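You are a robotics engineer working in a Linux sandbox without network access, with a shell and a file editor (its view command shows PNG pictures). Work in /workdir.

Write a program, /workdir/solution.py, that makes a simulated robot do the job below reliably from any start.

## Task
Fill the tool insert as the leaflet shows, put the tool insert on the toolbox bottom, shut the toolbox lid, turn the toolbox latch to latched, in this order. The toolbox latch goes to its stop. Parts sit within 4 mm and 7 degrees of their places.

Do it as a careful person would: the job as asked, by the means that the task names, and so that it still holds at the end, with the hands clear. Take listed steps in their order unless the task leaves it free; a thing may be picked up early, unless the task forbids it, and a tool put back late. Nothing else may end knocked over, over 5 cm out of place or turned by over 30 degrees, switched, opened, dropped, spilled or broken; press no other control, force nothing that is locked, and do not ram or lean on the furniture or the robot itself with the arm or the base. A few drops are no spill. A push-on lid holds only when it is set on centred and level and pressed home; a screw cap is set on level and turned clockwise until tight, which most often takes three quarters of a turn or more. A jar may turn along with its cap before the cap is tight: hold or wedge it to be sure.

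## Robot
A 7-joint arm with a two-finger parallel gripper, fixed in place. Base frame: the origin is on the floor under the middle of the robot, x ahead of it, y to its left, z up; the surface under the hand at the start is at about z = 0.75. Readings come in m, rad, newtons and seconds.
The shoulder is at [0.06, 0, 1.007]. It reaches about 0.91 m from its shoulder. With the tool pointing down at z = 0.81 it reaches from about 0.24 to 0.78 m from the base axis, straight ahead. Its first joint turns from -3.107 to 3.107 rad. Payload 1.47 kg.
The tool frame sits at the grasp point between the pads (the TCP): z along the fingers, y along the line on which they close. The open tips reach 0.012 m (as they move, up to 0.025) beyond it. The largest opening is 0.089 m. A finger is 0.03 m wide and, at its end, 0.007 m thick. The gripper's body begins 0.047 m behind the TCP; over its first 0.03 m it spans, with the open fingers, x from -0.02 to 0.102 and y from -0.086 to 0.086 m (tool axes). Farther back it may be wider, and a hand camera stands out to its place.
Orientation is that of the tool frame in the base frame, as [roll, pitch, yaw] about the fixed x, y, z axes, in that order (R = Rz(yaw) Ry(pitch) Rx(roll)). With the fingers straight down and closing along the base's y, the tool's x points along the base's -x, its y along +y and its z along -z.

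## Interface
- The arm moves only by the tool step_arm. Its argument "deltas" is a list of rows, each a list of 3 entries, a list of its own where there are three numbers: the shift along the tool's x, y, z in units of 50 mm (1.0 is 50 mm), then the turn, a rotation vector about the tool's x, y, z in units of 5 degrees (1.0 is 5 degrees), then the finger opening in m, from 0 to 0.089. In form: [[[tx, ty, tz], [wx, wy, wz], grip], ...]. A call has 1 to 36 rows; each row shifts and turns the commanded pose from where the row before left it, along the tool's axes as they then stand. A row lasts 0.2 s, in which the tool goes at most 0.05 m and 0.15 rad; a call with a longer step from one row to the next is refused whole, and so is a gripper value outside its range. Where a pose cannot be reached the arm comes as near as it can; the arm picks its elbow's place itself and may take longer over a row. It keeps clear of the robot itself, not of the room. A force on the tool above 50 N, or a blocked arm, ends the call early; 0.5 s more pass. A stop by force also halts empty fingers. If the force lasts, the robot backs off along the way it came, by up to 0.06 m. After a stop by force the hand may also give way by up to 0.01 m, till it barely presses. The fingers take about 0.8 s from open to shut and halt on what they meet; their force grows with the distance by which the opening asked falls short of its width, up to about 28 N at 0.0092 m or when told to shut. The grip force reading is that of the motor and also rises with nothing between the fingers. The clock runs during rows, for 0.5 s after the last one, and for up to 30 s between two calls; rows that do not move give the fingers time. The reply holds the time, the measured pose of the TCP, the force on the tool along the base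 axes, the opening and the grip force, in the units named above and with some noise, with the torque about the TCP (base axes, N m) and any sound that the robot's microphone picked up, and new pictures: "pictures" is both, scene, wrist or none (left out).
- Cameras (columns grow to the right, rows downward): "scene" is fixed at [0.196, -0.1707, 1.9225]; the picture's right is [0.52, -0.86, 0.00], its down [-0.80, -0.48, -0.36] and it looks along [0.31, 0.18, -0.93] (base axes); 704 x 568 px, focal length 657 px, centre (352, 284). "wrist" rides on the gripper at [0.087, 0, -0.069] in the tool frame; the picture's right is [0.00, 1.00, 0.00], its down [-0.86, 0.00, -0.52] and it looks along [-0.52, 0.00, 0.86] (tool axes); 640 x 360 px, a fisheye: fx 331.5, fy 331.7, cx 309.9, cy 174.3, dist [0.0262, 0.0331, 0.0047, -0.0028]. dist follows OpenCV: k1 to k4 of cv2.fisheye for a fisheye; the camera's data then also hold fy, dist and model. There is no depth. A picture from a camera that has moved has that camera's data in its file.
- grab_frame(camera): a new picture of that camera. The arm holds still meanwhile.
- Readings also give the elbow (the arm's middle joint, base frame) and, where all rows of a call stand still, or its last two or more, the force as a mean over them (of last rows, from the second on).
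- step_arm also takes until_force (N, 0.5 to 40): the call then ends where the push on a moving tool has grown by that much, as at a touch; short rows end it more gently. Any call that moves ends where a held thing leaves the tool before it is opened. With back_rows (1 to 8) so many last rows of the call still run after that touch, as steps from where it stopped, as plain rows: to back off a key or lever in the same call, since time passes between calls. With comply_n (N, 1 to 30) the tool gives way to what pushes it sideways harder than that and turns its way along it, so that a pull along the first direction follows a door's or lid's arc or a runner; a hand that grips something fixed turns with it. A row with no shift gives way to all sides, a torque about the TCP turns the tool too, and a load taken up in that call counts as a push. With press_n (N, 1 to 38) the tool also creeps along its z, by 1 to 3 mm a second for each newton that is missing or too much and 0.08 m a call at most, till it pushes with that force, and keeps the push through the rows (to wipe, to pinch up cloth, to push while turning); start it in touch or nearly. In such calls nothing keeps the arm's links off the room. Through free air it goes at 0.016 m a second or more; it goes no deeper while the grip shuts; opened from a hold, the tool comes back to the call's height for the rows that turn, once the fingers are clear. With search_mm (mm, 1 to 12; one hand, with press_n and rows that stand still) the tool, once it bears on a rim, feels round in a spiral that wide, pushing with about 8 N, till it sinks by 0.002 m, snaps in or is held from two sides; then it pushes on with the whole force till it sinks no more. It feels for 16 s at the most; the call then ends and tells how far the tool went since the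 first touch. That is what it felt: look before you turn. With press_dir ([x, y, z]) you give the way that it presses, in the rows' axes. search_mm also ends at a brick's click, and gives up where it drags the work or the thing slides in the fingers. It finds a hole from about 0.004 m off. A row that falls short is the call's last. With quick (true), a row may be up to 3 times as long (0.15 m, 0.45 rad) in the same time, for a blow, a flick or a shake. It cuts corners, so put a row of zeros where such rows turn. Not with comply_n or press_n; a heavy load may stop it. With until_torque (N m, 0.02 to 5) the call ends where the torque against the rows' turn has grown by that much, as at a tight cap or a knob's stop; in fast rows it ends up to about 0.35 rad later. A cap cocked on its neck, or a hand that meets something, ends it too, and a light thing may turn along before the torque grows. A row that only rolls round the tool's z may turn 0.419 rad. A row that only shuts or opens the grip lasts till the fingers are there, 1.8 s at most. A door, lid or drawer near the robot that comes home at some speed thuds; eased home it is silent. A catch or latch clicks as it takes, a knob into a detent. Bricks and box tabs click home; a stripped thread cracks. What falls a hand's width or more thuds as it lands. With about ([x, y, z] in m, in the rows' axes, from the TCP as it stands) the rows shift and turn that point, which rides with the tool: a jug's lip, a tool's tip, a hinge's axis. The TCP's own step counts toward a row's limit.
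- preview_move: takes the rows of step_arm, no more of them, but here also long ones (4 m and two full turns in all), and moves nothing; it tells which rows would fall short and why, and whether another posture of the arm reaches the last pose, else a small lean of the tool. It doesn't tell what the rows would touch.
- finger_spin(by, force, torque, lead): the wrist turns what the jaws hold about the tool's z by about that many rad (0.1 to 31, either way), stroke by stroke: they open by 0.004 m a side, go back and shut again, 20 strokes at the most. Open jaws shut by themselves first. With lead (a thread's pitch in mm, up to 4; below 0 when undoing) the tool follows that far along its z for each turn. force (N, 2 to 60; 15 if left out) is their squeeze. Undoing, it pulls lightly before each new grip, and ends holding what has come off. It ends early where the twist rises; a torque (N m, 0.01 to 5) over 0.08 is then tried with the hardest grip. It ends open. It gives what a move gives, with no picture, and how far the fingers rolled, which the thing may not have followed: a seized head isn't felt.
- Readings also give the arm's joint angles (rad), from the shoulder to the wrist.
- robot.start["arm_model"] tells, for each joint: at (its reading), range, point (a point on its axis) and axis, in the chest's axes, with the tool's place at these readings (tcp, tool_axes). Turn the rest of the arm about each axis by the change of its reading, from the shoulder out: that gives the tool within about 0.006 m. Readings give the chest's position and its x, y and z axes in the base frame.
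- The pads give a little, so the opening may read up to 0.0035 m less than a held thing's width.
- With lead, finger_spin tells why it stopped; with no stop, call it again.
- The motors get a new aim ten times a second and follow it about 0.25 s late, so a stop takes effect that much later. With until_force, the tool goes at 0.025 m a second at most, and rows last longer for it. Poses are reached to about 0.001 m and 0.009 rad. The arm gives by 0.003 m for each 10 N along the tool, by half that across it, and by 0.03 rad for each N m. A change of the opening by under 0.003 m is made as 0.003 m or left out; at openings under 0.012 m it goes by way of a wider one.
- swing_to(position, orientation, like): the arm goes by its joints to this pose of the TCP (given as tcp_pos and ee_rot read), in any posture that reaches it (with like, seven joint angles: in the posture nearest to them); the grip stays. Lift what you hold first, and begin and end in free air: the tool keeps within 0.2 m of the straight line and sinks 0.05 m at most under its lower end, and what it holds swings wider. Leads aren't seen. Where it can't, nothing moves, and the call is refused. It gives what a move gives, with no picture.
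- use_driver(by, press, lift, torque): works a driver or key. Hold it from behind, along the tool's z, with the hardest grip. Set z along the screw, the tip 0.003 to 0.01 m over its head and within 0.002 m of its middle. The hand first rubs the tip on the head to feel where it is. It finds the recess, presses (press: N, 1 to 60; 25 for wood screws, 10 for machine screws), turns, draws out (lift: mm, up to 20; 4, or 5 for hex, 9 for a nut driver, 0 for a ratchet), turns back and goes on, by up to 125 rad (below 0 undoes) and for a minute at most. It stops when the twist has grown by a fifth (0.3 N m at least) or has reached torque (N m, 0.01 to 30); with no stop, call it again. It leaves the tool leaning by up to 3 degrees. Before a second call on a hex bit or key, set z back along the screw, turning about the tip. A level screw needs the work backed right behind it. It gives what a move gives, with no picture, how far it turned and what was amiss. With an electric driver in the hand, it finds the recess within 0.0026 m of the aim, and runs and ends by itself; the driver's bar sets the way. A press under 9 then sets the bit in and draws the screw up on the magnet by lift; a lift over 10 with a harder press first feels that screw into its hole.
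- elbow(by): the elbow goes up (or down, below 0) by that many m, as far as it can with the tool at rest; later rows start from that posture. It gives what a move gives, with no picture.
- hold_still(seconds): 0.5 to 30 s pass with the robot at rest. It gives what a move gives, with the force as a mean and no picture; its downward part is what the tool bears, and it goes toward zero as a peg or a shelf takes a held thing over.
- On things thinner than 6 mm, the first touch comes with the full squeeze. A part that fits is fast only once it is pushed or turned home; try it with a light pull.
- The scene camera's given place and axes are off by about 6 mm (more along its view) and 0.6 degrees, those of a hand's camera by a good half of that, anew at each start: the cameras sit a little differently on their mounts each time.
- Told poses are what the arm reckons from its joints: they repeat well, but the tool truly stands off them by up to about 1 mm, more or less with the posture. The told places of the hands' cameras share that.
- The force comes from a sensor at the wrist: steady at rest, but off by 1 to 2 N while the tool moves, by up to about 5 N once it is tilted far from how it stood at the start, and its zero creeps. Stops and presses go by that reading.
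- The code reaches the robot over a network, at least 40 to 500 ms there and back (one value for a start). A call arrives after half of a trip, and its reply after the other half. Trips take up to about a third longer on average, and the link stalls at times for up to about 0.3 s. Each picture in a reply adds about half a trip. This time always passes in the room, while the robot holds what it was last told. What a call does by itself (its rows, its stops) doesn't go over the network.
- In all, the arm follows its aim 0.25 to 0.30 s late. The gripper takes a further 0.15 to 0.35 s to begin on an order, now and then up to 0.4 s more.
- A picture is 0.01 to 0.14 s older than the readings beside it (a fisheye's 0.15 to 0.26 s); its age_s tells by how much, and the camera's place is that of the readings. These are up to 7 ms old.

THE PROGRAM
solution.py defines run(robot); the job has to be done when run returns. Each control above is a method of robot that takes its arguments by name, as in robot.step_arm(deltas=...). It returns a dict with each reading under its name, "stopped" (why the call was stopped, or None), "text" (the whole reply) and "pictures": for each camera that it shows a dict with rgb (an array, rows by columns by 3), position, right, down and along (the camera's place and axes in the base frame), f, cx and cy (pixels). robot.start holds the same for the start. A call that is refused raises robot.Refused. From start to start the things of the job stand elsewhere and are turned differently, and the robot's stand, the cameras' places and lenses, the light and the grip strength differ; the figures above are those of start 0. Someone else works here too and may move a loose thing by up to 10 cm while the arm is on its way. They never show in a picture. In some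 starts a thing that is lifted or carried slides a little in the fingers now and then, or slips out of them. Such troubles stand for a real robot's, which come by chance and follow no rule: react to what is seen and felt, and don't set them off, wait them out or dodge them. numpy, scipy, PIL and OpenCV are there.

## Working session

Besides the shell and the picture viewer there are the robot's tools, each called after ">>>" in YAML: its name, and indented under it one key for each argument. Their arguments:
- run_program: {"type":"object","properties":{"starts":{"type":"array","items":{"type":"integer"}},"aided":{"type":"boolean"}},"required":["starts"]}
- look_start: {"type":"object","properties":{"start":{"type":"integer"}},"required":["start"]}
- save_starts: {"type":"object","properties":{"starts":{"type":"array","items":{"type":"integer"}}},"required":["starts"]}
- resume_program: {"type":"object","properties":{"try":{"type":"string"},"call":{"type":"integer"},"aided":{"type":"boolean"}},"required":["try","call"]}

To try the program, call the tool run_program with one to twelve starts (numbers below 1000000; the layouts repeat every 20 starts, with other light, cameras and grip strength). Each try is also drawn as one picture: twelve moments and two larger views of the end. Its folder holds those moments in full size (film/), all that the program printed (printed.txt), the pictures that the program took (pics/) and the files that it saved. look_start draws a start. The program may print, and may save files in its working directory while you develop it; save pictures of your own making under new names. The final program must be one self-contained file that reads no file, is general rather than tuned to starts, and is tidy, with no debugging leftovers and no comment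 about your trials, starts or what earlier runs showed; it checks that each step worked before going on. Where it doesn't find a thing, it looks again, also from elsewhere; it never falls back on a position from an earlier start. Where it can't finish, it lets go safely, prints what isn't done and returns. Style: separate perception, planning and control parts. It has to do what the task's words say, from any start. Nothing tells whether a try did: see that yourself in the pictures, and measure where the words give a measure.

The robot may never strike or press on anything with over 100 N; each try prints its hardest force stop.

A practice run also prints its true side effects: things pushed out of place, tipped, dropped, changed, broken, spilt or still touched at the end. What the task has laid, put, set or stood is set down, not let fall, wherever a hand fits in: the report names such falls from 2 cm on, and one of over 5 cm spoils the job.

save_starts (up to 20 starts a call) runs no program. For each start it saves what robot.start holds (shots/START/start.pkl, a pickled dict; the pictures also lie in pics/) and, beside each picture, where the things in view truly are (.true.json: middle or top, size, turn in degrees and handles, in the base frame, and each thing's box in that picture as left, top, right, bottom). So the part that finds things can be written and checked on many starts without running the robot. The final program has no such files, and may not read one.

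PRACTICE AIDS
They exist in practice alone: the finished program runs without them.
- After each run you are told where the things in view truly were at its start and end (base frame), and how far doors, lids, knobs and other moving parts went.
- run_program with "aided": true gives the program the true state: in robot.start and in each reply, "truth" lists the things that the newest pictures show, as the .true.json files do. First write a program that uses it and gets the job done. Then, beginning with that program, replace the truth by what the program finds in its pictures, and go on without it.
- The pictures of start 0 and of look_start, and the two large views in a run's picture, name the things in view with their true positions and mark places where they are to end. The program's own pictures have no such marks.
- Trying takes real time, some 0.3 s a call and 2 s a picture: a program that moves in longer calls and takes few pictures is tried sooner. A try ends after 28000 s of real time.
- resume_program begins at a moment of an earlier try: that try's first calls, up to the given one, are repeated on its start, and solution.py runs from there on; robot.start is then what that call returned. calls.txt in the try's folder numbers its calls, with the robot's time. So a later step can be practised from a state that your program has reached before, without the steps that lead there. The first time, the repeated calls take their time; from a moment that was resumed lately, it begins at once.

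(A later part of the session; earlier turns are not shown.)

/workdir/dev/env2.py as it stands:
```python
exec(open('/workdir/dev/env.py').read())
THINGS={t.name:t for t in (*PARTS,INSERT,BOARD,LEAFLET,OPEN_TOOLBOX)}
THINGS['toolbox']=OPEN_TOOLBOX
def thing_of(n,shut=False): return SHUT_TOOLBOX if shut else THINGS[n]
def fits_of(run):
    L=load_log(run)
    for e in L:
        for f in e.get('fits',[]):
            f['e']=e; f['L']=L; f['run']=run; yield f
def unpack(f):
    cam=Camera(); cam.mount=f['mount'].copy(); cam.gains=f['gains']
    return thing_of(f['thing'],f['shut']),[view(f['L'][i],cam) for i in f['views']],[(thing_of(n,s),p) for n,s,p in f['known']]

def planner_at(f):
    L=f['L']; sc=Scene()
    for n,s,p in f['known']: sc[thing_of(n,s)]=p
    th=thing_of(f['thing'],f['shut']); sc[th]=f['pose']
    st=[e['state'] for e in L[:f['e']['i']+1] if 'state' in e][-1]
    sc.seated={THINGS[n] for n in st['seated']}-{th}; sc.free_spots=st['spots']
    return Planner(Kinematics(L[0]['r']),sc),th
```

```bash
cd /workdir; sed -n 556,935p solution.py
```

```text
    strength /= profiles.mean(axis=(1, 2))[:, None] + 0.05
    before, here, after = strength[:, :-2], strength[:, 1:-1], strength[:, 2:]
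    peaks = np.where((here > before) & (here >= after), here, 0) * np.exp(-(steps[2:-2] / reach) ** 2)
    best = np.arange(len(peaks)), peaks.argmax(axis=1)
    bend = np.minimum(before[best] - 2 * here[best] + after[best], -1e-9)
    offsets = steps[2:-2][best[1]] + 0.25 * np.clip((before[best] - after[best]) / bend, -2, 2)
    return normals, offsets, peaks[best] > 0.035


@dataclass
class Fit:
    pose: np.ndarray
    support: list           # for each view, the share of the visible outline that lies on edges
    strain: float           # how far the views disagree, in units of the arm's usual error
    colour: float = 0.0     # how much of the thing shows its colours
    aloft: bool = False     # whether it rests on something other than an open surface

    @property
    def score(self):
        return np.mean(self.support) + 0.3 * self.colour - 0.05 * self.strain - 0.08 * self.aloft


def is_sure(fit):
    return fit is not None and np.mean(fit.support) >= 0.72 and fit.colour >= 0.2


def twist_rows(gradients, points, pose):
    """How the distances in the picture change with a small shift and turn of this frame."""
    gradients = gradients @ pose[:3, :3]
    return np.c_[gradients, np.cross(apply(inv(pose), points), gradients)]


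def fit_outline(thing, guess, views, leeway, reach=8.0, known=(), axes=None, mount_leeway=(0,) * 6):
    """Move the thing from the guess until its outline lies on the edges of the views.

    `leeway` tells how far it may be expected to shift along and turn about the `axes`, by default level
    ones at its origin. With `mount_leeway`, the camera's mount is corrected along with it. Each of
    several views may also be a little off by itself, as the arm's poses are.
    """
    camera, pose = views[0].camera, guess
    axes = level_frame(guess) if axes is None else axes
    on_axes = inv(axes) @ guess
    slack = np.repeat([0.004 * norm(view.eye - guess[:3, 3]) * (len(views) > 1) for view in views], 3)
    stiffness = 1 / np.maximum(np.r_[leeway, mount_leeway, slack], 1e-6) ** 2
    moved, support = np.zeros(len(stiffness)), []
    for reach in np.r_[np.geomspace(reach, 2.0, 6), 2.0, 2.0]:
        rows, misses, support = [np.zeros((0, len(moved)))], [np.zeros(0)], []
        for view, offset, own in zip(views, moved[12:].reshape(-1, 3), np.eye(len(views))):
            outline = visible_outline(thing, shift(*offset) @ pose, view, known)
            if len(outline) < 6:
                support.append(0.0)
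                continue
            normals, offsets, found = find_edges(view, outline, reach)
            points = outline[found, 0]
            slopes = view.project(points + 0.1 * np.eye(3)[:, None]) - view.project(points)
            gradients = np.einsum("anp,np->na", slopes, normals[found]) / 0.1
            rows.append(np.c_[twist_rows(gradients, points, axes), -twist_rows(gradients, points, view.pose),
                              np.kron(own, gradients)])
            misses.append(offsets[found])
            support.append(np.mean(found & (np.abs(offsets) < 1.2)))
        rows, misses = np.vstack(rows), np.concatenate(misses)
        step = np.zeros(len(moved))
        for spread in np.geomspace(reach, max(0.4, reach / 5), 6):
            weights = 0.5 / (1 + ((misses - rows @ step) / spread) ** 2)
            step = np.linalg.solve(rows.T * weights @ rows + np.diag(stiffness),
                                   rows.T @ (weights * misses) - stiffness * moved)
        moved += step
        axes = axes @ shift(*step[:3]) @ turn(*step[3:6])
        pose = axes @ on_axes
        camera.mount = camera.mount @ shift(*step[6:9]) @ turn(*step[9:12])
    return Fit(pose, support, norm((moved * stiffness ** 0.5)[12:].reshape(-1, 3), axis=1).max())


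def colour_share(view, colour, points, known):
    """For each of the points that the view shows, the chance that it has this colour."""
    points = points[view.shows(points, known)]
    return colour_chance(tint(view.sample(view.project(points)[None])[0]), colour) if len(points) else np.zeros(0)


def showing(thing, pose, views, known):
    return [view for view in views if len(visible_outline(thing, pose, view, known)) >= 12]


def well_shown(thing, pose, views, known):
    """Whether one of the views shows the greater part of the thing's outline."""
    return any(len(visible_outline(thing, pose, view, known))
               > 0.55 * len(outline_of(thing, apply(inv(pose), view.eye))) for view in views)


def colour_match(thing, pose, views, known):
    """How much of the thing shows its colours; nothing for a socket that looks more like another one."""
    def share(probes):
        chances = np.concatenate([colour_share(view, colour, apply(pose, points), known)
                                  for view in views for colour, points in probes])
        return chances.mean() if len(chances) else 0.0

    own = [(colour, points) for colour, weight, points in thing.probes if weight > 0 and colour != "wood"]
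    if not thing.is_socket:
        return share(own)
    (colour, points), = own
    rival = max(share([(other, points)]) for other in SLEEVES if other not in (colour, "white"))
    return share(own) * (rival < (0.1 if colour == "white" else share(own)))


def track(thing, guess, views, leeway, reach=8.0, known=(), axes=None, least=0.5):
    """The thing's fit near the guess, or None if the views don't show it there."""
    views = showing(thing, guess, views, known)
    if not views:
        return None
    fit = fit_outline(thing, guess, views, leeway, reach, known, axes)
    fit.colour = colour_match(thing, fit.pose, views, known)
    return fit if min(fit.support) >= least and fit.strain < 2.5 else None


def search(thing, rest, views, area, cell, known=(), count=3):
    """The poses in this area, resting so, at which the thing's colours suit the views best, with their scores."""
    margin = int(max(norm(points, axis=1).max() for _, _, points in thing.probes) / cell) + 2
    xs, ys = (np.arange(low - margin * cell, high + margin * cell, cell) for low, high in area.T[:2])
    ground = np.stack(np.broadcast_arrays(xs[:, None], ys, 0.0), axis=-1)
    masks = [view.uncovered(known) for view in views]
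    pixels, maps, probes = {}, {}, []
    for colour, weight, points in thing.probes:
        for point in apply(rest, points):
            level = 4 * round(point[2] / 4)
            if level not in pixels:
                pixels[level] = [view.project(ground + level * UP).astype(np.float32) for view in views]
            if (colour, level) not in maps:
                seen = sum(view.sample(at, mask) for view, at, mask in zip(views, pixels[level], masks))
                votes = sum(view.sample(at, mask * view.chance(colour))
                            for view, at, mask in zip(views, pixels[level], masks))
                maps[colour, level] = (votes + 0.02) / (seen + 0.06)
            probes.append((maps[colour, level], weight, point))
    shape = len(xs) - 2 * margin, len(ys) - 2 * margin
    headings = [0.0] if rest[2, 0] > 0.9 else np.linspace(0, 2 * np.pi, min(max(4 * margin, 24), 120), endpoint=False)
    best, best_heading = np.full(shape, -np.inf, np.float32), np.zeros(shape)
    for heading in headings:
        score, spin = np.zeros(shape, np.float32), turn(z=heading)
        for votes, weight, point in probes:
            i, j = margin + np.round(apply(spin, point)[:2] / cell).astype(int)
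            score += np.float32(weight) * votes[i:i + shape[0], j:j + shape[1]]
        best_heading[score > best] = heading
        best = np.maximum(best, score)
    best = best / sum(max(weight, 0) for _, weight, _ in probes)
    found, gap = [], max(2, int(10 / cell), margin // 4)
    for _ in range(count):
        i, j = np.unravel_index(cv2.GaussianBlur(best, (0, 0), 0.6).argmax(), shape)
        found.append((best[i, j], shift(xs[margin + i], ys[margin + j]) @ turn(z=best_heading[i, j]) @ rest))
        best[max(i - gap, 0):i + gap, max(j - gap, 0):j + gap] = -1
    return found


def square_around(point, half):
    return np.array([point - half, point + half])


def end_for_end(part, pose):
    """The part turned round about the middle of its coloured stretch."""
    if part.is_socket:
        return pose @ turn(z=np.pi)
    middle = part.probes[0][2].mean(axis=0)
    turned = turn(z=np.pi) @ frame(pose[:3, :3])
    origin = apply(pose, middle) - apply(turned, middle)
    return shift(*origin[:2], pose[2, 3]) @ turned


def beyond(thing, point, known):
    """How far the point lies outside the known thing's footprint; infinity if the thing isn't known."""
    return min(((np.abs(apply(inv(pose), point)) - thing.vertices.max(axis=0))[:2].max()
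                for other, pose in known if other is thing), default=np.inf)


def grounds(point, known):
    """The heights of the open surfaces on which a part may rest at this point: the table and the board."""
    off_board, off_insert = beyond(BOARD, point, known), beyond(INSERT, point, known)
    return [ground for ground, here in ((0.0, off_board > -6), (BOARD_TOP, off_board < 6 or off_board == np.inf))
            if here and off_insert > 0]


def settle(part, fit, known):
    """Give the fit the height and tilt of the part's rest if it is near to one. Tells whether it is possible at all."""
    pose = fit.pose
    rest = part.rests[0 if stands(pose) else -1]
    rise, floors = rise_of(pose if stands(pose) else rest), grounds(pose[:3, 3], known)
    for ground in floors:
        if abs(rest[2, 3] + ground - pose[2, 3]) < 3 and abs(rise - rise_of(pose)) < 5 * DEG:
            fit.pose = axis_pose((*pose[:2, 3], rest[2, 3] + ground), heading_of(pose), rise)
            return True
    fit.aloft = True
    return pose[2, 3] > rest[2, 3] + min(floors, default=PLATE_TOP) - 3


def wide_apart(views, point):
    """Whether the views look at the point from sides different enough to tell its height."""
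    ways = unit([view.eye - point for view in views]).reshape(-1, 3)
    return (ways @ ways.T).min(initial=1.0) < np.cos(35 * DEG)


def best_aligned(thing, poses, shifts, views, known):
    """Of the poses, moved by any of the shifts, the one whose outline runs most along the views' edges."""
    scores = np.zeros((len(poses), len(shifts)))
    for (score, pose), view in itertools.product(zip(scores, poses), views):
        outline = visible_outline(thing, pose, view, known)
        if len(outline):
            along = unit(view.project(outline[:, 0] + 0.1 * outline[:, 1]) - view.project(outline[:, 0]))
            pixels = np.clip(view.project(outline[:, 0] + shifts[:, None]), 2, view.size - 3)
            across, lengthwise = (norm(view.sample(pixels + way) - view.sample(pixels - way), axis=2)
                                  for way in (along[:, ::-1] * (1, -1), along))
            score += np.tanh((across - lengthwise) / (0.15 * view.sample(pixels).mean(axis=2) + 0.01)).mean(axis=1)
    pose, offset = np.unravel_index(scores.argmax(), scores.shape)
    return shift(*shifts[offset]) @ poses[pose]


def align_socket(socket, guess, views, known, spread):
    """The guess, shifted and, if it lies, turned by up to `spread` degrees, onto the views' edges."""
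    sides, span = [0] if stands(guess) else range(-spread, spread + 1, 15), np.arange(-10, 10.1, 1.0)
    turned = [axis_pose(guess[:3, 3], heading_of(guess) + side * DEG, rise_of(guess)) for side in sides]
    return best_aligned(socket, turned, lattice(span, span, [0]), views, known)


def fit_near(thing, guess, views, known, in_depth):
    """The fit of a thing up to a centimetre from the guess, or None. Only `in_depth` may its height differ."""
    lies, reach = not stands(guess), 10
    if thing.is_socket:
        guess, reach = align_socket(thing, guess, views, known, 30), 6
    fit = track(thing, guess, views, (8, 8, 6 * in_depth, 0, 0.1 * in_depth * lies, 0.3 * lies), reach, known)
    return fit if fit and (not in_depth or settle(thing, fit, known)) else None


def locate(thing, guess, views, known):
    """The fit of a thing that is at rest near the guess, or None. A socket among the pegs most likely lies flat."""
    views = showing(thing, guess, views, known)
    fit = fit_near(thing, guess, views, known, isinstance(thing, Part) and wide_apart(views, guess[:3, 3]))
    if thing.is_socket and not stands(guess) and beyond(INSERT, guess[:3, 3], known) < 0:
        on_plate = shift(*guess[:2, 3], PLATE_TOP) @ turn(z=heading_of(guess)) @ thing.rests[-1]
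        flat = fit_near(thing, on_plate, views, known, in_depth=False)
        if flat and (fit is None or flat.score > fit.score - 0.13):
            return flat
    return fit


def locate_on_cradles(screwdriver, guess, views, known):
    """The fit of a screwdriver that has come down anyhow on the insert under the guess, or None."""
    if beyond(INSERT, guess[:3, 3], known) > 30:
        return None
    middle, heading = (*guess[:2, 3], TABLE + PLATE_TOP + 15), heading_of(guess)
    poses = [axis_pose(middle, heading + side * DEG, rise * DEG) for side in range(-16, 17, 4) for rise in (-7, 0, 7)]
    shifts = apply(turn(z=heading), lattice(range(-20, 21, 4), range(-16, 17, 2), range(-9, 10, 3)))
    fit = fit_near(screwdriver, best_aligned(screwdriver, poses, shifts, views, known), views, known, in_depth=True)
    return fit if is_sure(fit) else None


def calibrate(camera, thing, guess, views):
    """Correct the camera's mount so that views from all sides agree on a thing. Returns its pose, or None."""
    span, turned = np.arange(-18, 18.1, 2.0), [guess @ turn(z=spin * DEG) for spin in (-4, -2, 0, 2, 4)]
    seen = {}
    for view in views:
        aligned = best_aligned(thing, turned, lattice(span, span, span[1::4]), [view], ())
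        fit = track(thing, aligned, [view], (4, 4, 6, 0, 0, 0.05))
        if fit and fit.support[0] > 0.7:
            seen[view] = fit.pose
    if len(seen) < 4:
        return None
    rows = np.vstack([np.c_[np.eye(3)[:, :2], -view.pose[:3, :3]] for view in seen])
    places = np.concatenate([pose[:3, 3] - guess[2, 3] * UP for pose in seen.values()])
    x, y, *offset = np.linalg.lstsq(rows, places, rcond=None)[0]
    before, camera.mount = camera.mount, camera.mount @ shift(*offset)
    pose = axis_pose((x, y, guess[2, 3]), heading_of(next(iter(seen.values()))))
    fit = fit_outline(thing, pose, list(seen), (4, 4, 0.1, 0, 0, 0.05), 6, mount_leeway=(4, 4, 4, 0.01, 0.01, 0.01))
    if min(fit.support) > 0.65 and fit.strain < 2.5:
        return fit.pose
    camera.mount = before
    return None


def track_in_hand(thing, pose, view, pads, known, resting):
    """The fit of a held thing, or None. A long one may sit askew between the pads; others slide and tip when lifted."""
    pads = pads @ turn(y=np.arctan2(-pads[2, 0], -pads[2, 2]))
    leeway = (0.7, 0.4, 0.3, 0.01, 0.01, 0.02) if resting else (0.3, 0.4, 0.6, 0.01, 0.02, 0.02)

    def fit_among(turns, slides, sideways=(0,)):
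        poses = [pads @ turn(*angles * DEG) @ inv(pads) @ pose for angles in turns]
        guess = best_aligned(thing, poses, lattice(sideways, [0], slides) @ pads[:3, :3].T, [view], known)
        return track(thing, guess, [view], leeway, 4, known, pads)

    fit, rival, lead = track(thing, pose, [view], leeway, 6, known, pads), None, 0.0
    in_sight = len(visible_outline(thing, pose, view, known)) > 0.6 * len(visible_outline(thing, pose, view, ()))
    if thing in SCREWDRIVERS:
        rival = fit_among(lattice([0], [0], np.arange(-3, 3.1, 0.5)), [0])
    elif thing is INSERT and not resting:
        turns = lattice((-3, -1.5, 0, 1.5, 3), np.arange(-12, 13, 2), [0])
        rival = fit_among(turns, np.arange(0, 28, 0.7), sideways=(-4, -2, 0, 2, 4))
    elif in_sight and not resting:
        rival, lead = fit_among(lattice([0], np.arange(-30, 31, 3), [0]), np.arange(0, 15, 0.5)), 0.12
    return rival if rival and rival.support[0] > (fit.support[0] if fit else 0.45) + lead else fit


def track_in_seat(part, seat, views, known):
    """The fit of a part that is in or near its seat, or None. A thin shaft may be lost in the shadows there."""
    in_depth, lies = wide_apart(showing(part, seat, views, known), seat[:3, 3]), not stands(seat)
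    leeway = (3, 3, 4 if in_depth else 0.5, 0, 0.03 * lies, 0.03 * lies)
    fit = track(part, seat, views, leeway, 6, known, least=0.38 if lies else 0.45)
    return fit if fit and np.mean(fit.support) >= (0.45 if lies else 0.5) else None


def guesses_for(part, views, area, known):
    """The poses that the colours suggest most for each way and place to rest.

    On the insert, whose own colours are like the parts', they count only if the views can tell the height,
    and they don't tell which way a socket lies.
    """
    on_insert = PLATE_TOP + 12 * (not part.is_socket)

    def may_rest(pose, ground):
        if ground == on_insert:
            return (beyond(INSERT, pose[:3, 3], known) < 30
                    and wide_apart(showing(part, pose, views, known), pose[:3, 3]))
        return ground in grounds(pose[:3, 3], known)

    for rest, ground in itertools.product(part.rests, (0.0, BOARD_TOP, on_insert)):
        found = search(part, shift(z=ground) @ rest, views, area, 2.0 if part.is_socket else 2.5, known, 8)
        for pose in [pose for score, pose in found if score > 0.15 and may_rest(pose, ground)][:3]:
            if part.is_socket and ground == on_insert:
                pose = align_socket(part, pose, views, known, 90)
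            yield from (pose, end_for_end(part, pose))


def detect(thing, views, area, known):
    """The best fit of the thing anywhere in this area, or None."""
    if isinstance(thing, Part):
        guesses = guesses_for(thing, views, area, known)
    else:
        guesses = [pose for score, pose in search(thing, thing.rests[0], views, area, 5.0, known) if score > 0.15]
    fits = filter(None, [locate(thing, pose, views, known) for pose in guesses])
    fits = [fit for fit in fits if np.mean(fit.support) > 0.62 and fit.colour > 0.2]
    if isinstance(thing, Part):
        fits = [fit for fit in fits if well_shown(thing, fit.pose, views, known)]
    return max(fits, key=lambda fit: fit.score, default=None)


def hex_evidence(socket, pose, view):
    """How much better the hexagon than the square drive explains the opening in the socket's +x end."""
    span = np.arange(-9, 9.1, 0.4)
    face = lattice([0], span, span)
    face = face[norm(face, axis=1) < socket.width / 2 - 0.8]
    centres = lattice([12.7], *[np.arange(-1.5, 1.6, 0.5)] * 2)
    looks = tint(view.sample(view.project(apply(pose, centres[:, None] + face)))) * (1, 1, 0.2)
    looks -= looks.mean(axis=1, keepdims=True)
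    looks /= norm(looks, axis=(1, 2), keepdims=True) + 1e-9

    def explained(sides, across):
        flats = np.roll(circle(8 * sides), 1, axis=1).reshape(sides, 8, 3)
        shapes = np.tanh((across / 2 - (flats @ face.T).max(axis=0)) / 0.7)
        return norm(unit(shapes - shapes.mean(axis=1, keepdims=True)) @ looks, axis=2).max()

    return explained(6, socket.width - 5) - explained(4, SQUARE_DRIVE)


def hex_first(socket, pose, views):
    """The socket's pose, turned round if the views show that its x axis points to the drive end."""
    ends, lead = (pose, end_for_end(socket, pose)), 0.0
    for (sign, end), view in itertools.product(zip((1, -1), ends), views):
        if unit(view.eye - end[:3, 3]) @ end[:3, 0] > 0.5 and view.shows(apply(end, [(12.5, 0, 0)]))[0]:
            lead += sign * (hex_evidence(socket, end, view) + 0.12)
    return ends[int(lead < 0)]


def tab_is_covered(pose, views):
    """Whether the black latch hides the red tab of the toolbox at this pose."""
    chances = [colour_share(view, "lid", apply(pose, SHUT_TAB), ()) for view in views]
    return max((chance.mean() for chance in chances if len(chance)), default=1.0) < 0.25


def bare_table(views, spots):
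    """Those of the spots round which the views show nothing but the table."""
    patch = np.vstack([radius * circle(12) for radius in (12, 30, 55, 85)])
    chances = [np.concatenate([colour_share(view, "wood", spot + patch, ()) for view in views]) for spot in spots]
    return [spot for spot, chance in zip(spots, chances) if len(chance) >= len(patch) and chance.mean() > 0.9]


# ======================================================================================
```

```bash
cd /workdir; sed -n 1655,2192p solution.py
```

```text
# ======================================================================================
# The job
# ======================================================================================

class Setback(Exception):
    """A step didn't work."""


class NoWay(Setback):
    """The arm has no way to a pose."""


class NoRoom(Setback):
    """The fingers can't get at a thing."""


class GaveUp(Exception):
    """A step didn't work however often it was tried."""


class Worker:
    """The robot's skills: it travels, finds things, and takes and puts them."""

    def __init__(self, robot):
        self.arm, self.camera, self.scene = Arm(robot), Camera(), Scene()
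        self.kinematics = Kinematics(robot.start)
        self.planner = Planner(self.kinematics, self.scene)
        self.errand = None      # the errand of the thing in the hand
        self.held = None        # that thing's pose in the hand
        self.missed = {}        # for a thing, the ways along which it has just been looked at in vain
        self.astray = set()     # the things that turned out not to be where they were last seen
        self.toolbox_dragged = False

    @property
    def carried(self):
        return self.errand and self.errand.thing

    def on_table(self, bearing, radius):
        return (self.kinematics.shoulder + apply(turn(z=bearing), (radius, 0, 0))) * (1, 1, 0) + TABLE * UP

    # ---- Travelling

    def feel_load(self):
        """Note where the thing in the hand now is, or that it has slipped out."""
        thing = self.carried
        if thing:
            pose = self.arm.pose @ self.held
            self.scene.place(thing, pose)
            if self.arm.gap < 0.45 * thing.width:
                self.errand = None
                self.scene.place(thing, shift(*pose[:2, 3]) @ turn(z=heading_of(pose)) @ thing.rests[0])
                raise Setback(f"the {thing.name} slipped out of the fingers")

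    def move(self, *poses, **options):
        arrived = self.arm.move(*poses, **options)
        self.feel_load()
        if not arrived:
            raise Setback("the hand was stopped on its way")

    def lower(self, *poses, step=3.0):
        self.move(*poses, step=step, turn_step=1.5 * DEG, until_force=5)

    def swing(self, hand, joints, halvings=2):
        start = self.arm.joints
        arrived = self.arm.swing(hand, joints)
        self.feel_load()
        if not arrived:
            if self.arm.stopped:
                raise Setback("the arm was stopped on its way")
            if not halvings:
                raise NoWay("the arm couldn't swing over")
            middle = (start + joints) / 2
            self.swing(self.kinematics.forward(middle)[0], middle, halvings - 1)
            self.swing(hand, joints, halvings - 1)

    def travel(self, hand, joints):
        if joints is None:
            raise NoWay("the place is out of reach")
        route = self.planner.route(self.arm.joints, joints, self.arm.gap, self.carried)
        if self.carried is INSERT:
            poses = self.planner.level_carry(self.arm.joints, route, self.held)
            self.move(*poses[:-1], hand, step=14, turn_step=4 * DEG, until_force=10)
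            return
        for stop in route:
            self.swing(hand if stop is joints else self.kinematics.forward(stop)[0], stop)

    def back_off(self):
        """Come free after a setback: open what holds nothing, and go up."""
        if not self.carried and self.arm.opening == 0:
            self.arm.fingers(min(self.arm.gap + 8, 89))
        if self.arm.aim[2, 2] > -np.cos(45 * DEG):
            self.arm.move(drawn_back(self.arm.aim), step=5.0, until_force=10)
        lift = TABLE + 90 - lowest_point(self.arm.aim, self.arm.gap)
        if lift > 0:
            self.arm.move(shift(z=lift) @ self.arm.aim, step=5.0, until_force=10)

    # ---- Finding things

    def look(self):
        view = View(self.arm.look(), self.camera, self.arm.pose, self.arm.gap)
        self.feel_load()
        return view

    def look_at(self, target, distance, heading, pitches, shunned=()):
        """A view of the target from about this side, or None if there is no safe one."""
        found = self.planner.viewpoint(target, distance, heading, pitches, self.arm.gap, self.carried, shunned)
        try:
            self.travel(*found or (None, None))
        except NoWay:
            return None
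        return self.look()

    def views_of(self, plans, shunned=()):
        """The views that these (target, distance, heading, pitches) give, each along another way."""
        views = []
        for plan in plans:
            views += filter(None, [self.look_at(*plan, [*shunned, *(view.way for view in views)])])
        return views

    def close_views(self, thing):
        return self.views_of(self.planner.close_looks(thing), self.missed.get(thing, ()))

    def sight(self, thing, views, target, span=130):
        """Find the thing in the views: where it was last seen, else up to `span` from the target."""
        last, known = self.scene.get(thing), self.scene.known(thing)
        fits = [] if last is None else [locate(thing, last, views, known)]
        if fits and not is_sure(fits[0]) and thing in SCREWDRIVERS and len(views) > 1:
            fits.append(locate_on_cradles(thing, last, views, known))
        if views and span and not any(map(is_sure, fits)):
            fits.append(detect(thing, views, square_around(target, span), self.scene.known(*self.scene.group(thing))))
        fit = max(filter(None, fits), key=lambda fit: fit.score, default=None)
        if fit:
            self.scene.place(thing, fit.pose)
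        return fit is not None

    def sight_neighbours(self, thing, views):
        """Find the loose parts that were last seen near the thing, and those of its kind not yet seen."""
        target = self.scene[thing][:3, 3]
        for part in PARTS:
            pose = self.scene.get(part)
            may_be_near = part.is_socket == thing.is_socket if pose is None else norm(pose[:3, 3] - target) < 120
            if may_be_near and part not in (thing, self.carried, *self.scene.seated):
                would_show = pose is None or well_shown(part, pose, views, self.scene.known(part))
                self.sight(part, views, target, 130 if would_show else 0)

    def measure(self, thing):
        """Fit the thing in two close views, and anew if they were badly aimed. Returns the views, or None."""
        for _ in range(3):
            expected, views = self.scene[thing], self.close_views(thing)
            missed = self.missed.pop(thing, [])
            if not self.sight(thing, views, expected[:3, 3]):
                self.missed[thing] = missed[-2:] + [view.way for view in views]
                return None
            distance, angle = apart(expected, self.scene[thing])
            if distance < 25 and np.sin(angle) < 0.4:
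                break
        self.sight_neighbours(thing, views)
        return views

    def find(self, thing):
        """Measure the thing where it was last seen; failing that, look for it round there and all over the table."""
        self.astray.discard(thing)
        views = thing in self.scene and self.measure(thing)
        last = self.scene[thing if thing in self.scene else INSERT][:3, 3]
        targets = [self.on_table(bearing * DEG, radius) for bearing in range(-100, 76, 25) for radius in (420, 660)]
        distance = 300 if isinstance(thing, Part) else 450
        for target in [last, *sorted(targets, key=lambda target: norm(target - last))]:
            if not views:
                view = self.look_at(target, distance, self.kinematics.bearing(target), (15, 31, 45))
                views = view and self.sight(thing, [view], target, 0.8 * distance) and self.measure(thing)
        if not views:
            raise Setback(f"the {thing.name} can't be found")
        return views

    def keep_up_with(self, thing, view, least=0.5, clear=0.7):
        """Correct the thing's pose by a view on the way to it. Only a fit with clear support may move it far."""
        pose, known = self.scene[thing], self.scene.known(thing)
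        if len(visible_outline(thing, pose, view, known)) < 25:
            return
        fit = track(thing, pose, [view], (3, 3, 0, 0, 0, 0.05 * (not stands(pose))), 6, known, least=least)
        if fit is None:
            self.astray.add(thing)
            raise Setback(f"the {thing.name} isn't where it was")
        if fit.support[0] > clear or apart(pose, fit.pose)[0] < 1.2:
            self.scene.place(thing, fit.pose)

    # ---- Taking and putting

    def take(self, errand, grasp):
        thing = errand.thing
        self.scene.seated.discard(thing)
        self.arm.fingers(errand.width + OPEN_TO_TAKE)
        way = self.planner.way_to_grasp(errand, grasp)
        self.travel(way[0], self.planner.posture(way, self.scene.obstacles(thing)))
        for stage, step in ((1, 4.0), (2, 1.5)):
            self.keep_up_with(thing, self.look())
            self.lower(self.planner.way_to_grasp(errand, grasp)[stage], step=step)
        if thing is not INSERT and not stands(self.scene[thing]):
            self.arm.move(shift(z=-2) @ self.arm.aim, step=0.6, until_force=3.5)    # as deep as the table allows
        self.arm.fingers(0)
        if not thing.width - 3 < self.arm.gap < errand.width + 2:
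            raise Setback(f"the fingers didn't get hold of the {thing.name}")
        self.errand, self.held = errand, inv(self.arm.pose) @ self.scene[thing]
        if thing is not INSERT and not errand.by_the_ends:
            self.held = pinched(self.held)
        self.check_hold(self.look(), resting=True)
        self.move(*self.planner.way_down(errand, self.arm.aim)[-2::-1], step=6.0)

    def check_hold(self, view, resting=False):
        """See how the thing now lies in the fingers."""
        thing = self.carried
        pads = self.arm.pose @ shift(z=finger_tip(self.errand.width) - 5)
        fit = track_in_hand(thing, self.scene[thing], view, pads, self.scene.known(thing), resting)
        if fit:
            self.held = inv(self.arm.pose) @ fit.pose
            self.feel_load()

    def put(self):
        errand, thing = self.errand, self.carried
        found = (self.planner.place_for(errand, self.held)
                 or self.planner.place_for(errand, self.held, give=2.0 if errand.carrier else 12.0))
        if found is None:
            raise Setback(f"the {thing.name} can't be put in its place as it is held")
        way = self.planner.way_to_place(errand, found[1], self.held)
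        self.travel(way[0], self.planner.posture(way, self.scene.obstacles(thing)))
        for stage in (0, 1):
            if stage:
                self.lower(way[1], step=4.0)
            view = self.look()
            self.check_hold(view)
            if errand.carrier:
                self.keep_up_with(errand.carrier, view)
            way = self.planner.way_to_place(errand, found[1], self.held)
        self.lower(*way[1:-1], shift(z=13) @ way[-1], step=1.5)
        self.set_down(way[-1])
        place = self.planner.carrier_pose(errand) @ found[1]
        if errand.carrier and thing.is_socket:
            self.work_onto_peg(place, way[-1])
        self.let_go()
        self.scene.place(thing, place)
        self.move(*way[-2::-1], step=6.0)

    def set_down(self, hand):
        """Go the last stretch by touch."""
        aim = shift(*0.7 * self.arm.lag(self.held[:3, 3])) @ hand
        self.arm.move(shift(z=12.5) @ aim, shift(z=-3) @ aim, step=0.6, until_force=3.5)
        self.feel_load()

    def work_onto_peg(self, place, hand):
        """After an early touch, see whether the socket has slid in the fingers; if not, dab round for the peg."""
        socket, limit, first_touch = self.carried, place[2, 3] + 5, self.arm.pose[2, 3]
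        if self.scene[socket][2, 3] > limit:
            self.check_hold(self.look())
        if self.scene[socket][2, 3] <= limit:
            return
        for offset in apply(turn(z=heading_of(hand)), np.vstack([1.8 * circle(6), 3.3 * circle(8)])):
            self.set_down(shift(*offset) @ hand)
            if self.arm.pose[2, 3] < first_touch - PEG_HEIGHT / 2:
                return
        raise Setback(f"the {socket.name} didn't go down over its peg")

    def let_go(self):
        self.arm.fingers(self.errand.width + OPEN_TO_LEAVE)
        self.errand = None

    def deliver(self):
        """Put the thing in the hand in its place. After a setback, look anew, but never tilt the insert for it."""
        for tries_left in (2, 1, 0):
            try:
                return self.put()
            except Setback as setback:
                if not (self.carried and tries_left) or self.errand.carrier is OPEN_TOOLBOX:
                    raise
                print("Setback:", setback)
                self.back_off()
                if self.errand.carrier:
                    self.find(self.errand.carrier)

    def put_aside(self, taken_from):
        """Put the thing in the hand on a free spot, the insert back; failing that, down where it is."""
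        thing = self.carried
        self.back_off()
        self.errand = (Errand(INSERT, [], [(0.0, taken_from)], None, STRAIGHT_DOWN) if thing is INSERT
                       else self.planner.table_errand(thing, [], thing.rests, self.errand.by_the_ends))
        try:
            self.deliver()
        finally:
            if self.carried:
                self.arm.move(shift(z=TABLE - lowest_point(self.arm.aim, self.arm.gap)) @ self.arm.aim,
                              step=2.0, until_force=3.5)
                self.feel_load()
                self.let_go()

    def do_errand(self, errands):
        """Do the first of the errands for which there is a grasp. It ends with the hand empty."""
        errand, grasp = self.planner.first_doable(errands)
        if errand is None:
            raise NoRoom("the fingers have no room")
        taken_from = self.scene[errand.thing]
        try:
            self.take(errand, grasp)
            self.deliver()
        finally:
            if self.carried:
                self.put_aside(taken_from)

    # ---- Moving the toolbox and what is hinged to it; the ways are given in its frame

    def begin_at(self, toolbox, way):
        """Go to the beginning of the way in a posture that allows all of it."""
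        poses = [self.scene[toolbox] @ hand for hand in way]
        for joints in self.planner.easy_postures(poses, self.scene.obstacles(toolbox)):
            self.travel(poses[0], joints)
            if self.arm.can_follow(poses[::len(poses) // 35 + 1][1:] + poses[-1:]):
                self.keep_up_with(toolbox, self.look(), least=0.35, clear=0.78)
                return
        raise Setback("the arm has no posture for this move")

    def along(self, toolbox, way, **options):
        self.move(*(self.scene[toolbox] @ hand for hand in way), **options)

    def lead(self, toolbox, way, squeezed):
        """Pinch what is at the way's start, lead it along if it is there, and draw back."""
        self.arm.fingers(OPEN_AT_TOOLBOX)
        self.begin_at(toolbox, [drawn_back(way[0]), *way, drawn_back(way[-1])])
        try:
            self.along(toolbox, way[:1], step=3.0, until_force=5)
            self.arm.fingers(squeezed)
            if self.arm.gap > squeezed + 1:
                self.along(toolbox, way[1:])
        finally:
            self.arm.fingers(OPEN_AT_TOOLBOX)
            self.arm.move(drawn_back(self.arm.aim), step=8.0)

    def drag_toolbox_off(self, part):
        """Make room for a part that has come to lie by the toolbox; only once, so that the box stays near its place."""
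        way = not self.toolbox_dragged and self.planner.toolbox_drag(part)
        if way:
            self.find(OPEN_TOOLBOX)
            self.toolbox_dragged = True
            self.astray.add(OPEN_TOOLBOX)
            self.lead(OPEN_TOOLBOX, way, 0)
            self.scene[OPEN_TOOLBOX] = self.scene[OPEN_TOOLBOX] @ way[-1] @ inv(way[0])


class Job(Worker):
    """The task's steps, each with its check."""

    def attempt(self, step, *things, tries):
        """Repeat a step until it tells that it is done. What has gone astray is found first."""
        trouble = "its check failed"
        for _ in range(tries):
            try:
                for thing in self.astray.intersection(self.scene):
                    self.find(thing)
                if step(*things):
                    return
            except (Setback, self.arm.robot.Refused) as setback:
                trouble = setback
                print("Setback:", setback)
                self.back_off()
        raise GaveUp(trouble)

    def survey(self):
        """Look over the table from high up until the insert and the toolbox are found. Returns the views."""
        shots = []
        for bearings in ((30, -5, -40, -70), (-105, 65), (100, -140)):
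            for bearing in np.array(bearings) * DEG:
                self.travel(*self.planner.viewpoint(self.on_table(bearing, 560), 470, bearing, [31], self.arm.gap)
                            or (None, None))
                shots.append((self.arm.look(), self.camera, self.arm.pose, self.arm.gap))
            self.camera.balance([shot[0] for shot in shots[:3]])
            views, area = [View(*shot) for shot in shots], square_around(self.kinematics.shoulder, 900)
            self.scene.clear()
            for thing, cell in ((OPEN_TOOLBOX, 8), (LEAFLET, 8), (INSERT, 4), (BOARD, 4)):
                score, pose = search(thing, thing.rests[0], views, area, cell, self.scene.known())[0]
                if score > 0.5:
                    self.scene[thing] = pose
            if INSERT in self.scene and OPEN_TOOLBOX in self.scene:
                return views
        raise Setback("the tool insert and the open toolbox can't both be found")

    def learn_camera_mount(self):
        """Calibrate the camera by views of the insert from above and from four sides."""
        target = self.scene[INSERT][:3, 3]
        view = self.look_at(target, 300, self.kinematics.bearing(target), (31, 20))
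        score, pose = search(INSERT, INSERT.rests[0], [view], square_around(target, 150), 3)[0] if view else (0, None)
        if score < 0.4:
            raise Setback("the tool insert isn't where it was")
        self.scene[INSERT] = pose
        views = [self.look_at(apply(pose, (60, 0, 0)), 190, heading_of(pose) + side * DEG, (15, 0, 25))
                 for side in (-90, 0, 90, 180)]
        pose = calibrate(self.camera, INSERT, pose, [view, *filter(None, views)])
        if pose is None:
            raise Setback("the views of the tool insert don't agree")
        self.scene[INSERT] = pose

    def take_stock(self):
        """Note where the things are, and where the table is free."""
        overview = self.survey()
        self.learn_camera_mount()
        self.sight(OPEN_TOOLBOX, overview, self.scene[OPEN_TOOLBOX][:3, 3], span=0)
        for part in SCREWDRIVERS:
            self.sight(part, overview, self.on_table(-40 * DEG, 520), 480)
        if BOARD in self.scene:
            target, views = self.scene[BOARD][:3, 3], self.close_views(BOARD)
            for thing in (BOARD, *SOCKETS):
                self.sight(thing, views, target)
        spots = [self.on_table(bearing * DEG, radius) for bearing in range(-75, 61, 5) for radius in (420, 480, 540)]
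        self.scene.free_spots = bare_table(overview, spots)
        return True

    def note_seat(self, part):
        """Tell whether the part was last seen in its seat, and note it."""
        distance, angle = apart(self.scene[part], self.scene[INSERT] @ part.seat)
        if distance < (2.7 if part.is_socket else 3.2) and angle < 5 * DEG:
            self.scene.seated.add(part)
        return part in self.scene.seated

    def check_seat(self, part, views):
        """Tell whether the views show the part in its seat, and note it."""
        self.scene.seated.discard(part)
        fit = track_in_seat(part, self.scene[INSERT] @ part.seat, views, self.scene.known(part))
        if fit:
            self.scene[part] = fit.pose
        return fit is not None and self.note_seat(part)

    def is_found_in_seat(self, part):
        """Find the part, wherever it is. Tell whether that is in its seat, and note it."""
        views = self.find(part)
        if part.is_socket:
            self.scene[part] = hex_first(part, self.scene[part], views)
        if not self.scene.on_insert(part):
            return False
        self.keep_up_with(INSERT, views[-1])
        return self.note_seat(part)

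    def seat(self, part):
        """Bring the part into its seat, or one step nearer to it. Tells whether it is seated."""
        if self.is_found_in_seat(part):
            return True
        try:
            self.do_errand(self.planner.errands_for(part))
        except NoRoom:
            self.drag_toolbox_off(part)
            raise
        if apart(self.scene[part], self.scene[INSERT] @ part.seat)[0] > 15:
            return False
        view = self.look()
        self.keep_up_with(INSERT, view)
        return self.check_seat(part, [view])

    def fill_insert(self):
        """Seat the parts, then any that had to make room for another, and check them all."""
        for part in PARTS * 2:
            if part not in self.scene.seated:
                self.attempt(self.seat, part, tries=18)
        views = self.find(INSERT)
        for part in SCREWDRIVERS:
            self.check_seat(part, views)
        views = self.views_of(self.planner.looks_at_pegs())
        self.sight(INSERT, views, self.scene[INSERT][:3, 3], 40)
        for part in SOCKETS:
            self.check_seat(part, views)
        return all(part in self.scene.seated or self.is_found_in_seat(part) for part in PARTS)

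    def insert_is_stowed(self):
        return norm(apply(inv(self.scene[OPEN_TOOLBOX]), self.scene[INSERT][:3, 3])[:2]) < 8

    def parts_stayed_seated(self):
        """Look down into the toolbox from several sides, until each part has shown in its seat."""
        unseen, target = PARTS, self.scene[INSERT][:3, 3]
        for side in (0, 90, -90, 45, -45):
            view = self.look_at(target, 260, heading_of(self.scene[OPEN_TOOLBOX]) + side * DEG, (31, 25, 38))
            if view and self.sight(INSERT, [view], target, 40):
                unseen = [part for part in unseen if not self.check_seat(part, [view])]
            if not unseen:
                return True
        return False

    def stow_insert(self):
        self.find(OPEN_TOOLBOX)
        if not self.insert_is_stowed():
            self.attempt(self.fill_insert, tries=2)
            self.do_errand([stow_errand()])
        return self.parts_stayed_seated() and self.insert_is_stowed()

    def lid_is_shut(self):
        """Measure the toolbox as a shut one; if it doesn't look so, note it as open again."""
        self.scene[SHUT_TOOLBOX] = self.scene.pop(OPEN_TOOLBOX)
        if not self.measure(SHUT_TOOLBOX):
            self.scene[OPEN_TOOLBOX] = self.scene.pop(SHUT_TOOLBOX)
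        return SHUT_TOOLBOX in self.scene

    def shut_lid(self):
        self.find(OPEN_TOOLBOX)
        try:
            self.lead(OPEN_TOOLBOX, lid_arc(), 31)
        except Setback as setback:
            print("Setback:", setback)
        self.arm.heard = ""
        return self.lid_is_shut()

    def push_latch_up(self):
        way = latch_push()
        self.arm.fingers(0)
        self.begin_at(SHUT_TOOLBOX, way)
        self.along(SHUT_TOOLBOX, way[1:2], step=6.0, until_force=8)
        self.along(SHUT_TOOLBOX, way[2:-1], step=2.0)
        self.along(SHUT_TOOLBOX, way[-1:], step=8.0)

    def is_latched(self):
        views = self.find(SHUT_TOOLBOX)
        return "click" in self.arm.heard and tab_is_covered(self.scene[SHUT_TOOLBOX], views)

    def turn_latch(self):
        if self.is_latched():
            return True
        self.lead(SHUT_TOOLBOX, latch_lift(), 33)
        self.push_latch_up()
        self.lead(SHUT_TOOLBOX, latch_twist(), 30)
        return self.is_latched()

    def run(self):
        steps = {"finding the things": self.take_stock, "filling the tool insert": self.fill_insert,
                 "putting the insert into the toolbox": self.stow_insert,
                 "shutting the lid": self.shut_lid, "latching the toolbox": self.turn_latch}
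        for index, step in enumerate(steps.values()):
            try:
                self.attempt(step, tries=4)
            except GaveUp as trouble:
                print(f"Not done: {', '.join(list(steps)[index:])} ({trouble}).")
                return
        print("Done.")


def run(robot):
    Job(robot).run()
```

```bash
cd /workdir; sed -n 290,350p solution.py; cat /tmp/r4.py; cat dev/rp3.py
```

```text
LEAFLET = Thing("leaflet", [Piece(apply(LEAFLET_LEAN, corners([LEAFLET_CARD])), "white")],
                [("white", 1.0, apply(LEAFLET_LEAN, lattice((8, 50), np.linspace(-200, 200, 9), [0]))),
                 ("wood", 2.0, np.r_[lattice([-12], np.linspace(-200, 200, 9), [0]), lattice([0], (-225, 225), [0])])])

# The toolbox's frame lies on the table under the middle of its free bottom, with x toward the hinge.
BOX_FLOOR = 4.0
BOX_BODY = box((-61.8, 80), (-138.4, 138.4), (0, 95))
HINGE = (85.5, 0.0, 95.0)
LATCH_PIVOT = (-65.0, 0.0, 78.0)
LATCH_SWEEP = box((-95, -62), (-14, 14), (50, 105))
LID_OPEN = 120 * DEG
LID_BODY = box((-147.3, -5.5), (-137.3, 137.3), (0, 45))
LID_TAB = box((-154.8, -146), (-16.6, 16.6), (-4, 5))
SHUT_TAB = lattice((-67.5, -66), (-10, -5, 0, 5, 10), [100])
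OPEN_TRAY = box((52, 120), (-130, 130), (100, 134))


def lid_pose(angle):
    """The lid's frame, on the hinge, in the toolbox's frame."""
    return shift(*HINGE) @ turn(y=angle)


def shell(*levels):
    """Points round a body with rounded corners, from its (front, back, half width, height) at several levels."""
    return np.vstack([rounded_outline((front, back), (-y, y), z, 11.5) for front, back, y, z in levels])


RIM = shell((-60.5, 80, 138.9, 88.7), (-60.5, 80, 138.9, 95))
TUB = shell((-52.2, 72, 124.9, 0), (-57.5, 77, 133.8, 88.7))
LID = shell((-146.5, 0, 138.9, 0.7), (-139.7, -8.8, 132.9, 29.5), (-127.1, -20.8, 125.7, 40.3))
ACROSS = np.linspace(-120, 120, 5)
ROUND_THE_BOX = ("wood", 1.0, np.r_[lattice([-85], ACROSS[[0, 1, 3, 4]], [50]), lattice((-40, 20), (-160, 160), [95])])


def open_toolbox():
    lid = lid_pose(LID_OPEN)
    pieces = [Piece(RIM, "black", hollow=True), Piece(apply(lid, LID), "lid"),
              Piece(apply(lid, corners([LID_TAB])), "lid"),
              *blocks(box((-82, -57), (-20, 20), (44, 84)), box((52, 125), (-142, 142), (95, 134)),
                      box((-57, -52), (-130, 130), (0, 94)),
                      *(box((-55, 76), (side * 128, side * 134), (0, 94)) for side in (1, -1)))]
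    probes = [("black", 1.0, lattice((-48, 0, 50), ACROSS, [95])),
              ("lid", 1.5, apply(lid, lattice([-125], ACROSS, [20]))), ROUND_THE_BOX]
    marks = [straight_mark("white", (-48.9, -110, BOX_FLOOR), (-48.9, 110, BOX_FLOOR), (-1, 0, 0))]
    marks += [straight_mark("white", (-40, y, BOX_FLOOR), (58, y, BOX_FLOOR), (0, np.sign(y), 0))
              for y in (-124.4, 124.4)]
    return Thing("open toolbox", pieces, probes, marks=marks)


def shut_toolbox():
    pieces = [Piece(RIM, "black"), Piece(TUB, "black"), Piece(apply(lid_pose(0.0), LID), "lid"),
              *blocks(box((-82, -57), (-20, 20), (44, 104)), box((-56, 76), (-130, 130), (0, 3)))]
    return Thing("shut toolbox", pieces, [("lid", 1.0, lattice((-40, 55), ACROSS, [133])), ROUND_THE_BOX])


OPEN_TOOLBOX, SHUT_TOOLBOX = open_toolbox(), shut_toolbox()

CAMERA_AT = np.array([87.0, 0.0, -69.0])
CAMERA_LOOKS = unit([-0.52, 0.0, 0.86])


exec(open('/workdir/dev/rp3.py').read())
V,sc,N=replay('038_start223',223); w=SOCKETS[5]; print(w.name,'leaflet',sc[LEAFLET][:3,3],heading_of(sc[LEAFLET])/DEG)
last=axis_pose((655,-42,771.5),0,np.pi/2)
for pair in ((269,272),(274,278)):
    vs=[V(n,5 if pair[0]==269 else 10) for n in pair]; kn=sc.known(w)
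    print(pair,'shown',well_shown(w,last,vs,kn),'locate',desc(locate(w,last,vs,kn))); print('    detect',desc(detect(w,vs,square_around(np.array([690,40,765.]),130),kn)))
for pair in ((350,355),(359,363),(367,372),(376,380),(385,389),(393,396),(400,405),(410,413),(416,420),(424,429),(433,435)):
    vs=[V(n,22) for n in pair]; kn=sc.known(w)
    A=np.array([np.eye(3)-np.outer(v.way,v.way) for v in vs]); t=np.linalg.solve(A.sum(0),sum(a@v.eye for a,v in zip(A,vs)))
    fits=[locate(w,shift(*t[:2])@turn(z=h*DEG)@r,vs,kn) for r,hs in ((w.rests[0],[0]),(w.rests[-1],range(0,180,45))) for h in hs]
    print(pair,t.round(0),desc(max(filter(None,fits),key=lambda f:f.score,default=None))); print('    detect',desc(detect(w,vs,square_around(t,130),kn)))
exec(open('/workdir/dev/env2.py').read())
import json,glob,pickle
from PIL import Image
def replay(run,start,skip=0):
    S=pickle.load(open('/workdir/shots/%d/start.pkl'%start,'rb')); cam=Camera()
    H=frame(Rotation.from_euler('xyz',S['ee_rot']).as_matrix(),1000*np.array(S['tcp_pos'])); rel=inv(View(S['pictures']['wrist'],cam,H,88).told)@H
    def P(n):
        f='/workdir/runs/%s/pics/%03d_wrist'%(run,n); p=json.load(open(f+'.json')); p['rgb']=np.array(Image.open(f+'.png').convert('RGB')); return p
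    def V(n,gap=24):
        v=View(P(n),cam,np.eye(4),gap); v.hand=v.told@rel; return v
    N=[int(os.path.basename(f)[:3]) for f in sorted(glob.glob('/workdir/runs/%s/pics/*_wrist.png'%run))][1+skip:]
    cam.balance([P(n) for n in N[:3]]); views=[V(n,88) for n in N[:4]]; sc=Scene()
    for thing,cell in ((OPEN_TOOLBOX,8),(LEAFLET,8),(INSERT,4),(BOARD,4)):
        score,pose=search(thing,thing.rests[0],views,square_around(np.array([60.,0,1007]),900),cell,sc.known())[0]
        if score>0.5: sc[thing]=pose
    vs=[V(n,88) for n in N[4:9]]; pose=search(INSERT,INSERT.rests[0],vs[:1],square_around(sc[INSERT][:3,3],150),3)[0][1]
    sc[INSERT]=calibrate(cam,INSERT,pose,vs)
    vs=[V(n,88) for n in N[9:11]]; f=detect(BOARD,vs,square_around(sc[BOARD][:3,3],130),sc.known(BOARD)); sc[BOARD]=f.pose
    return V,sc,N
def desc(f): return None if f is None else (np.round(f.support,2),'c%.2f s%.1f sc%.2f'%(f.colour,f.strain,f.score),f.aloft,f.pose[:3,3].round(0),int(rise_of(f.pose)/DEG))
```

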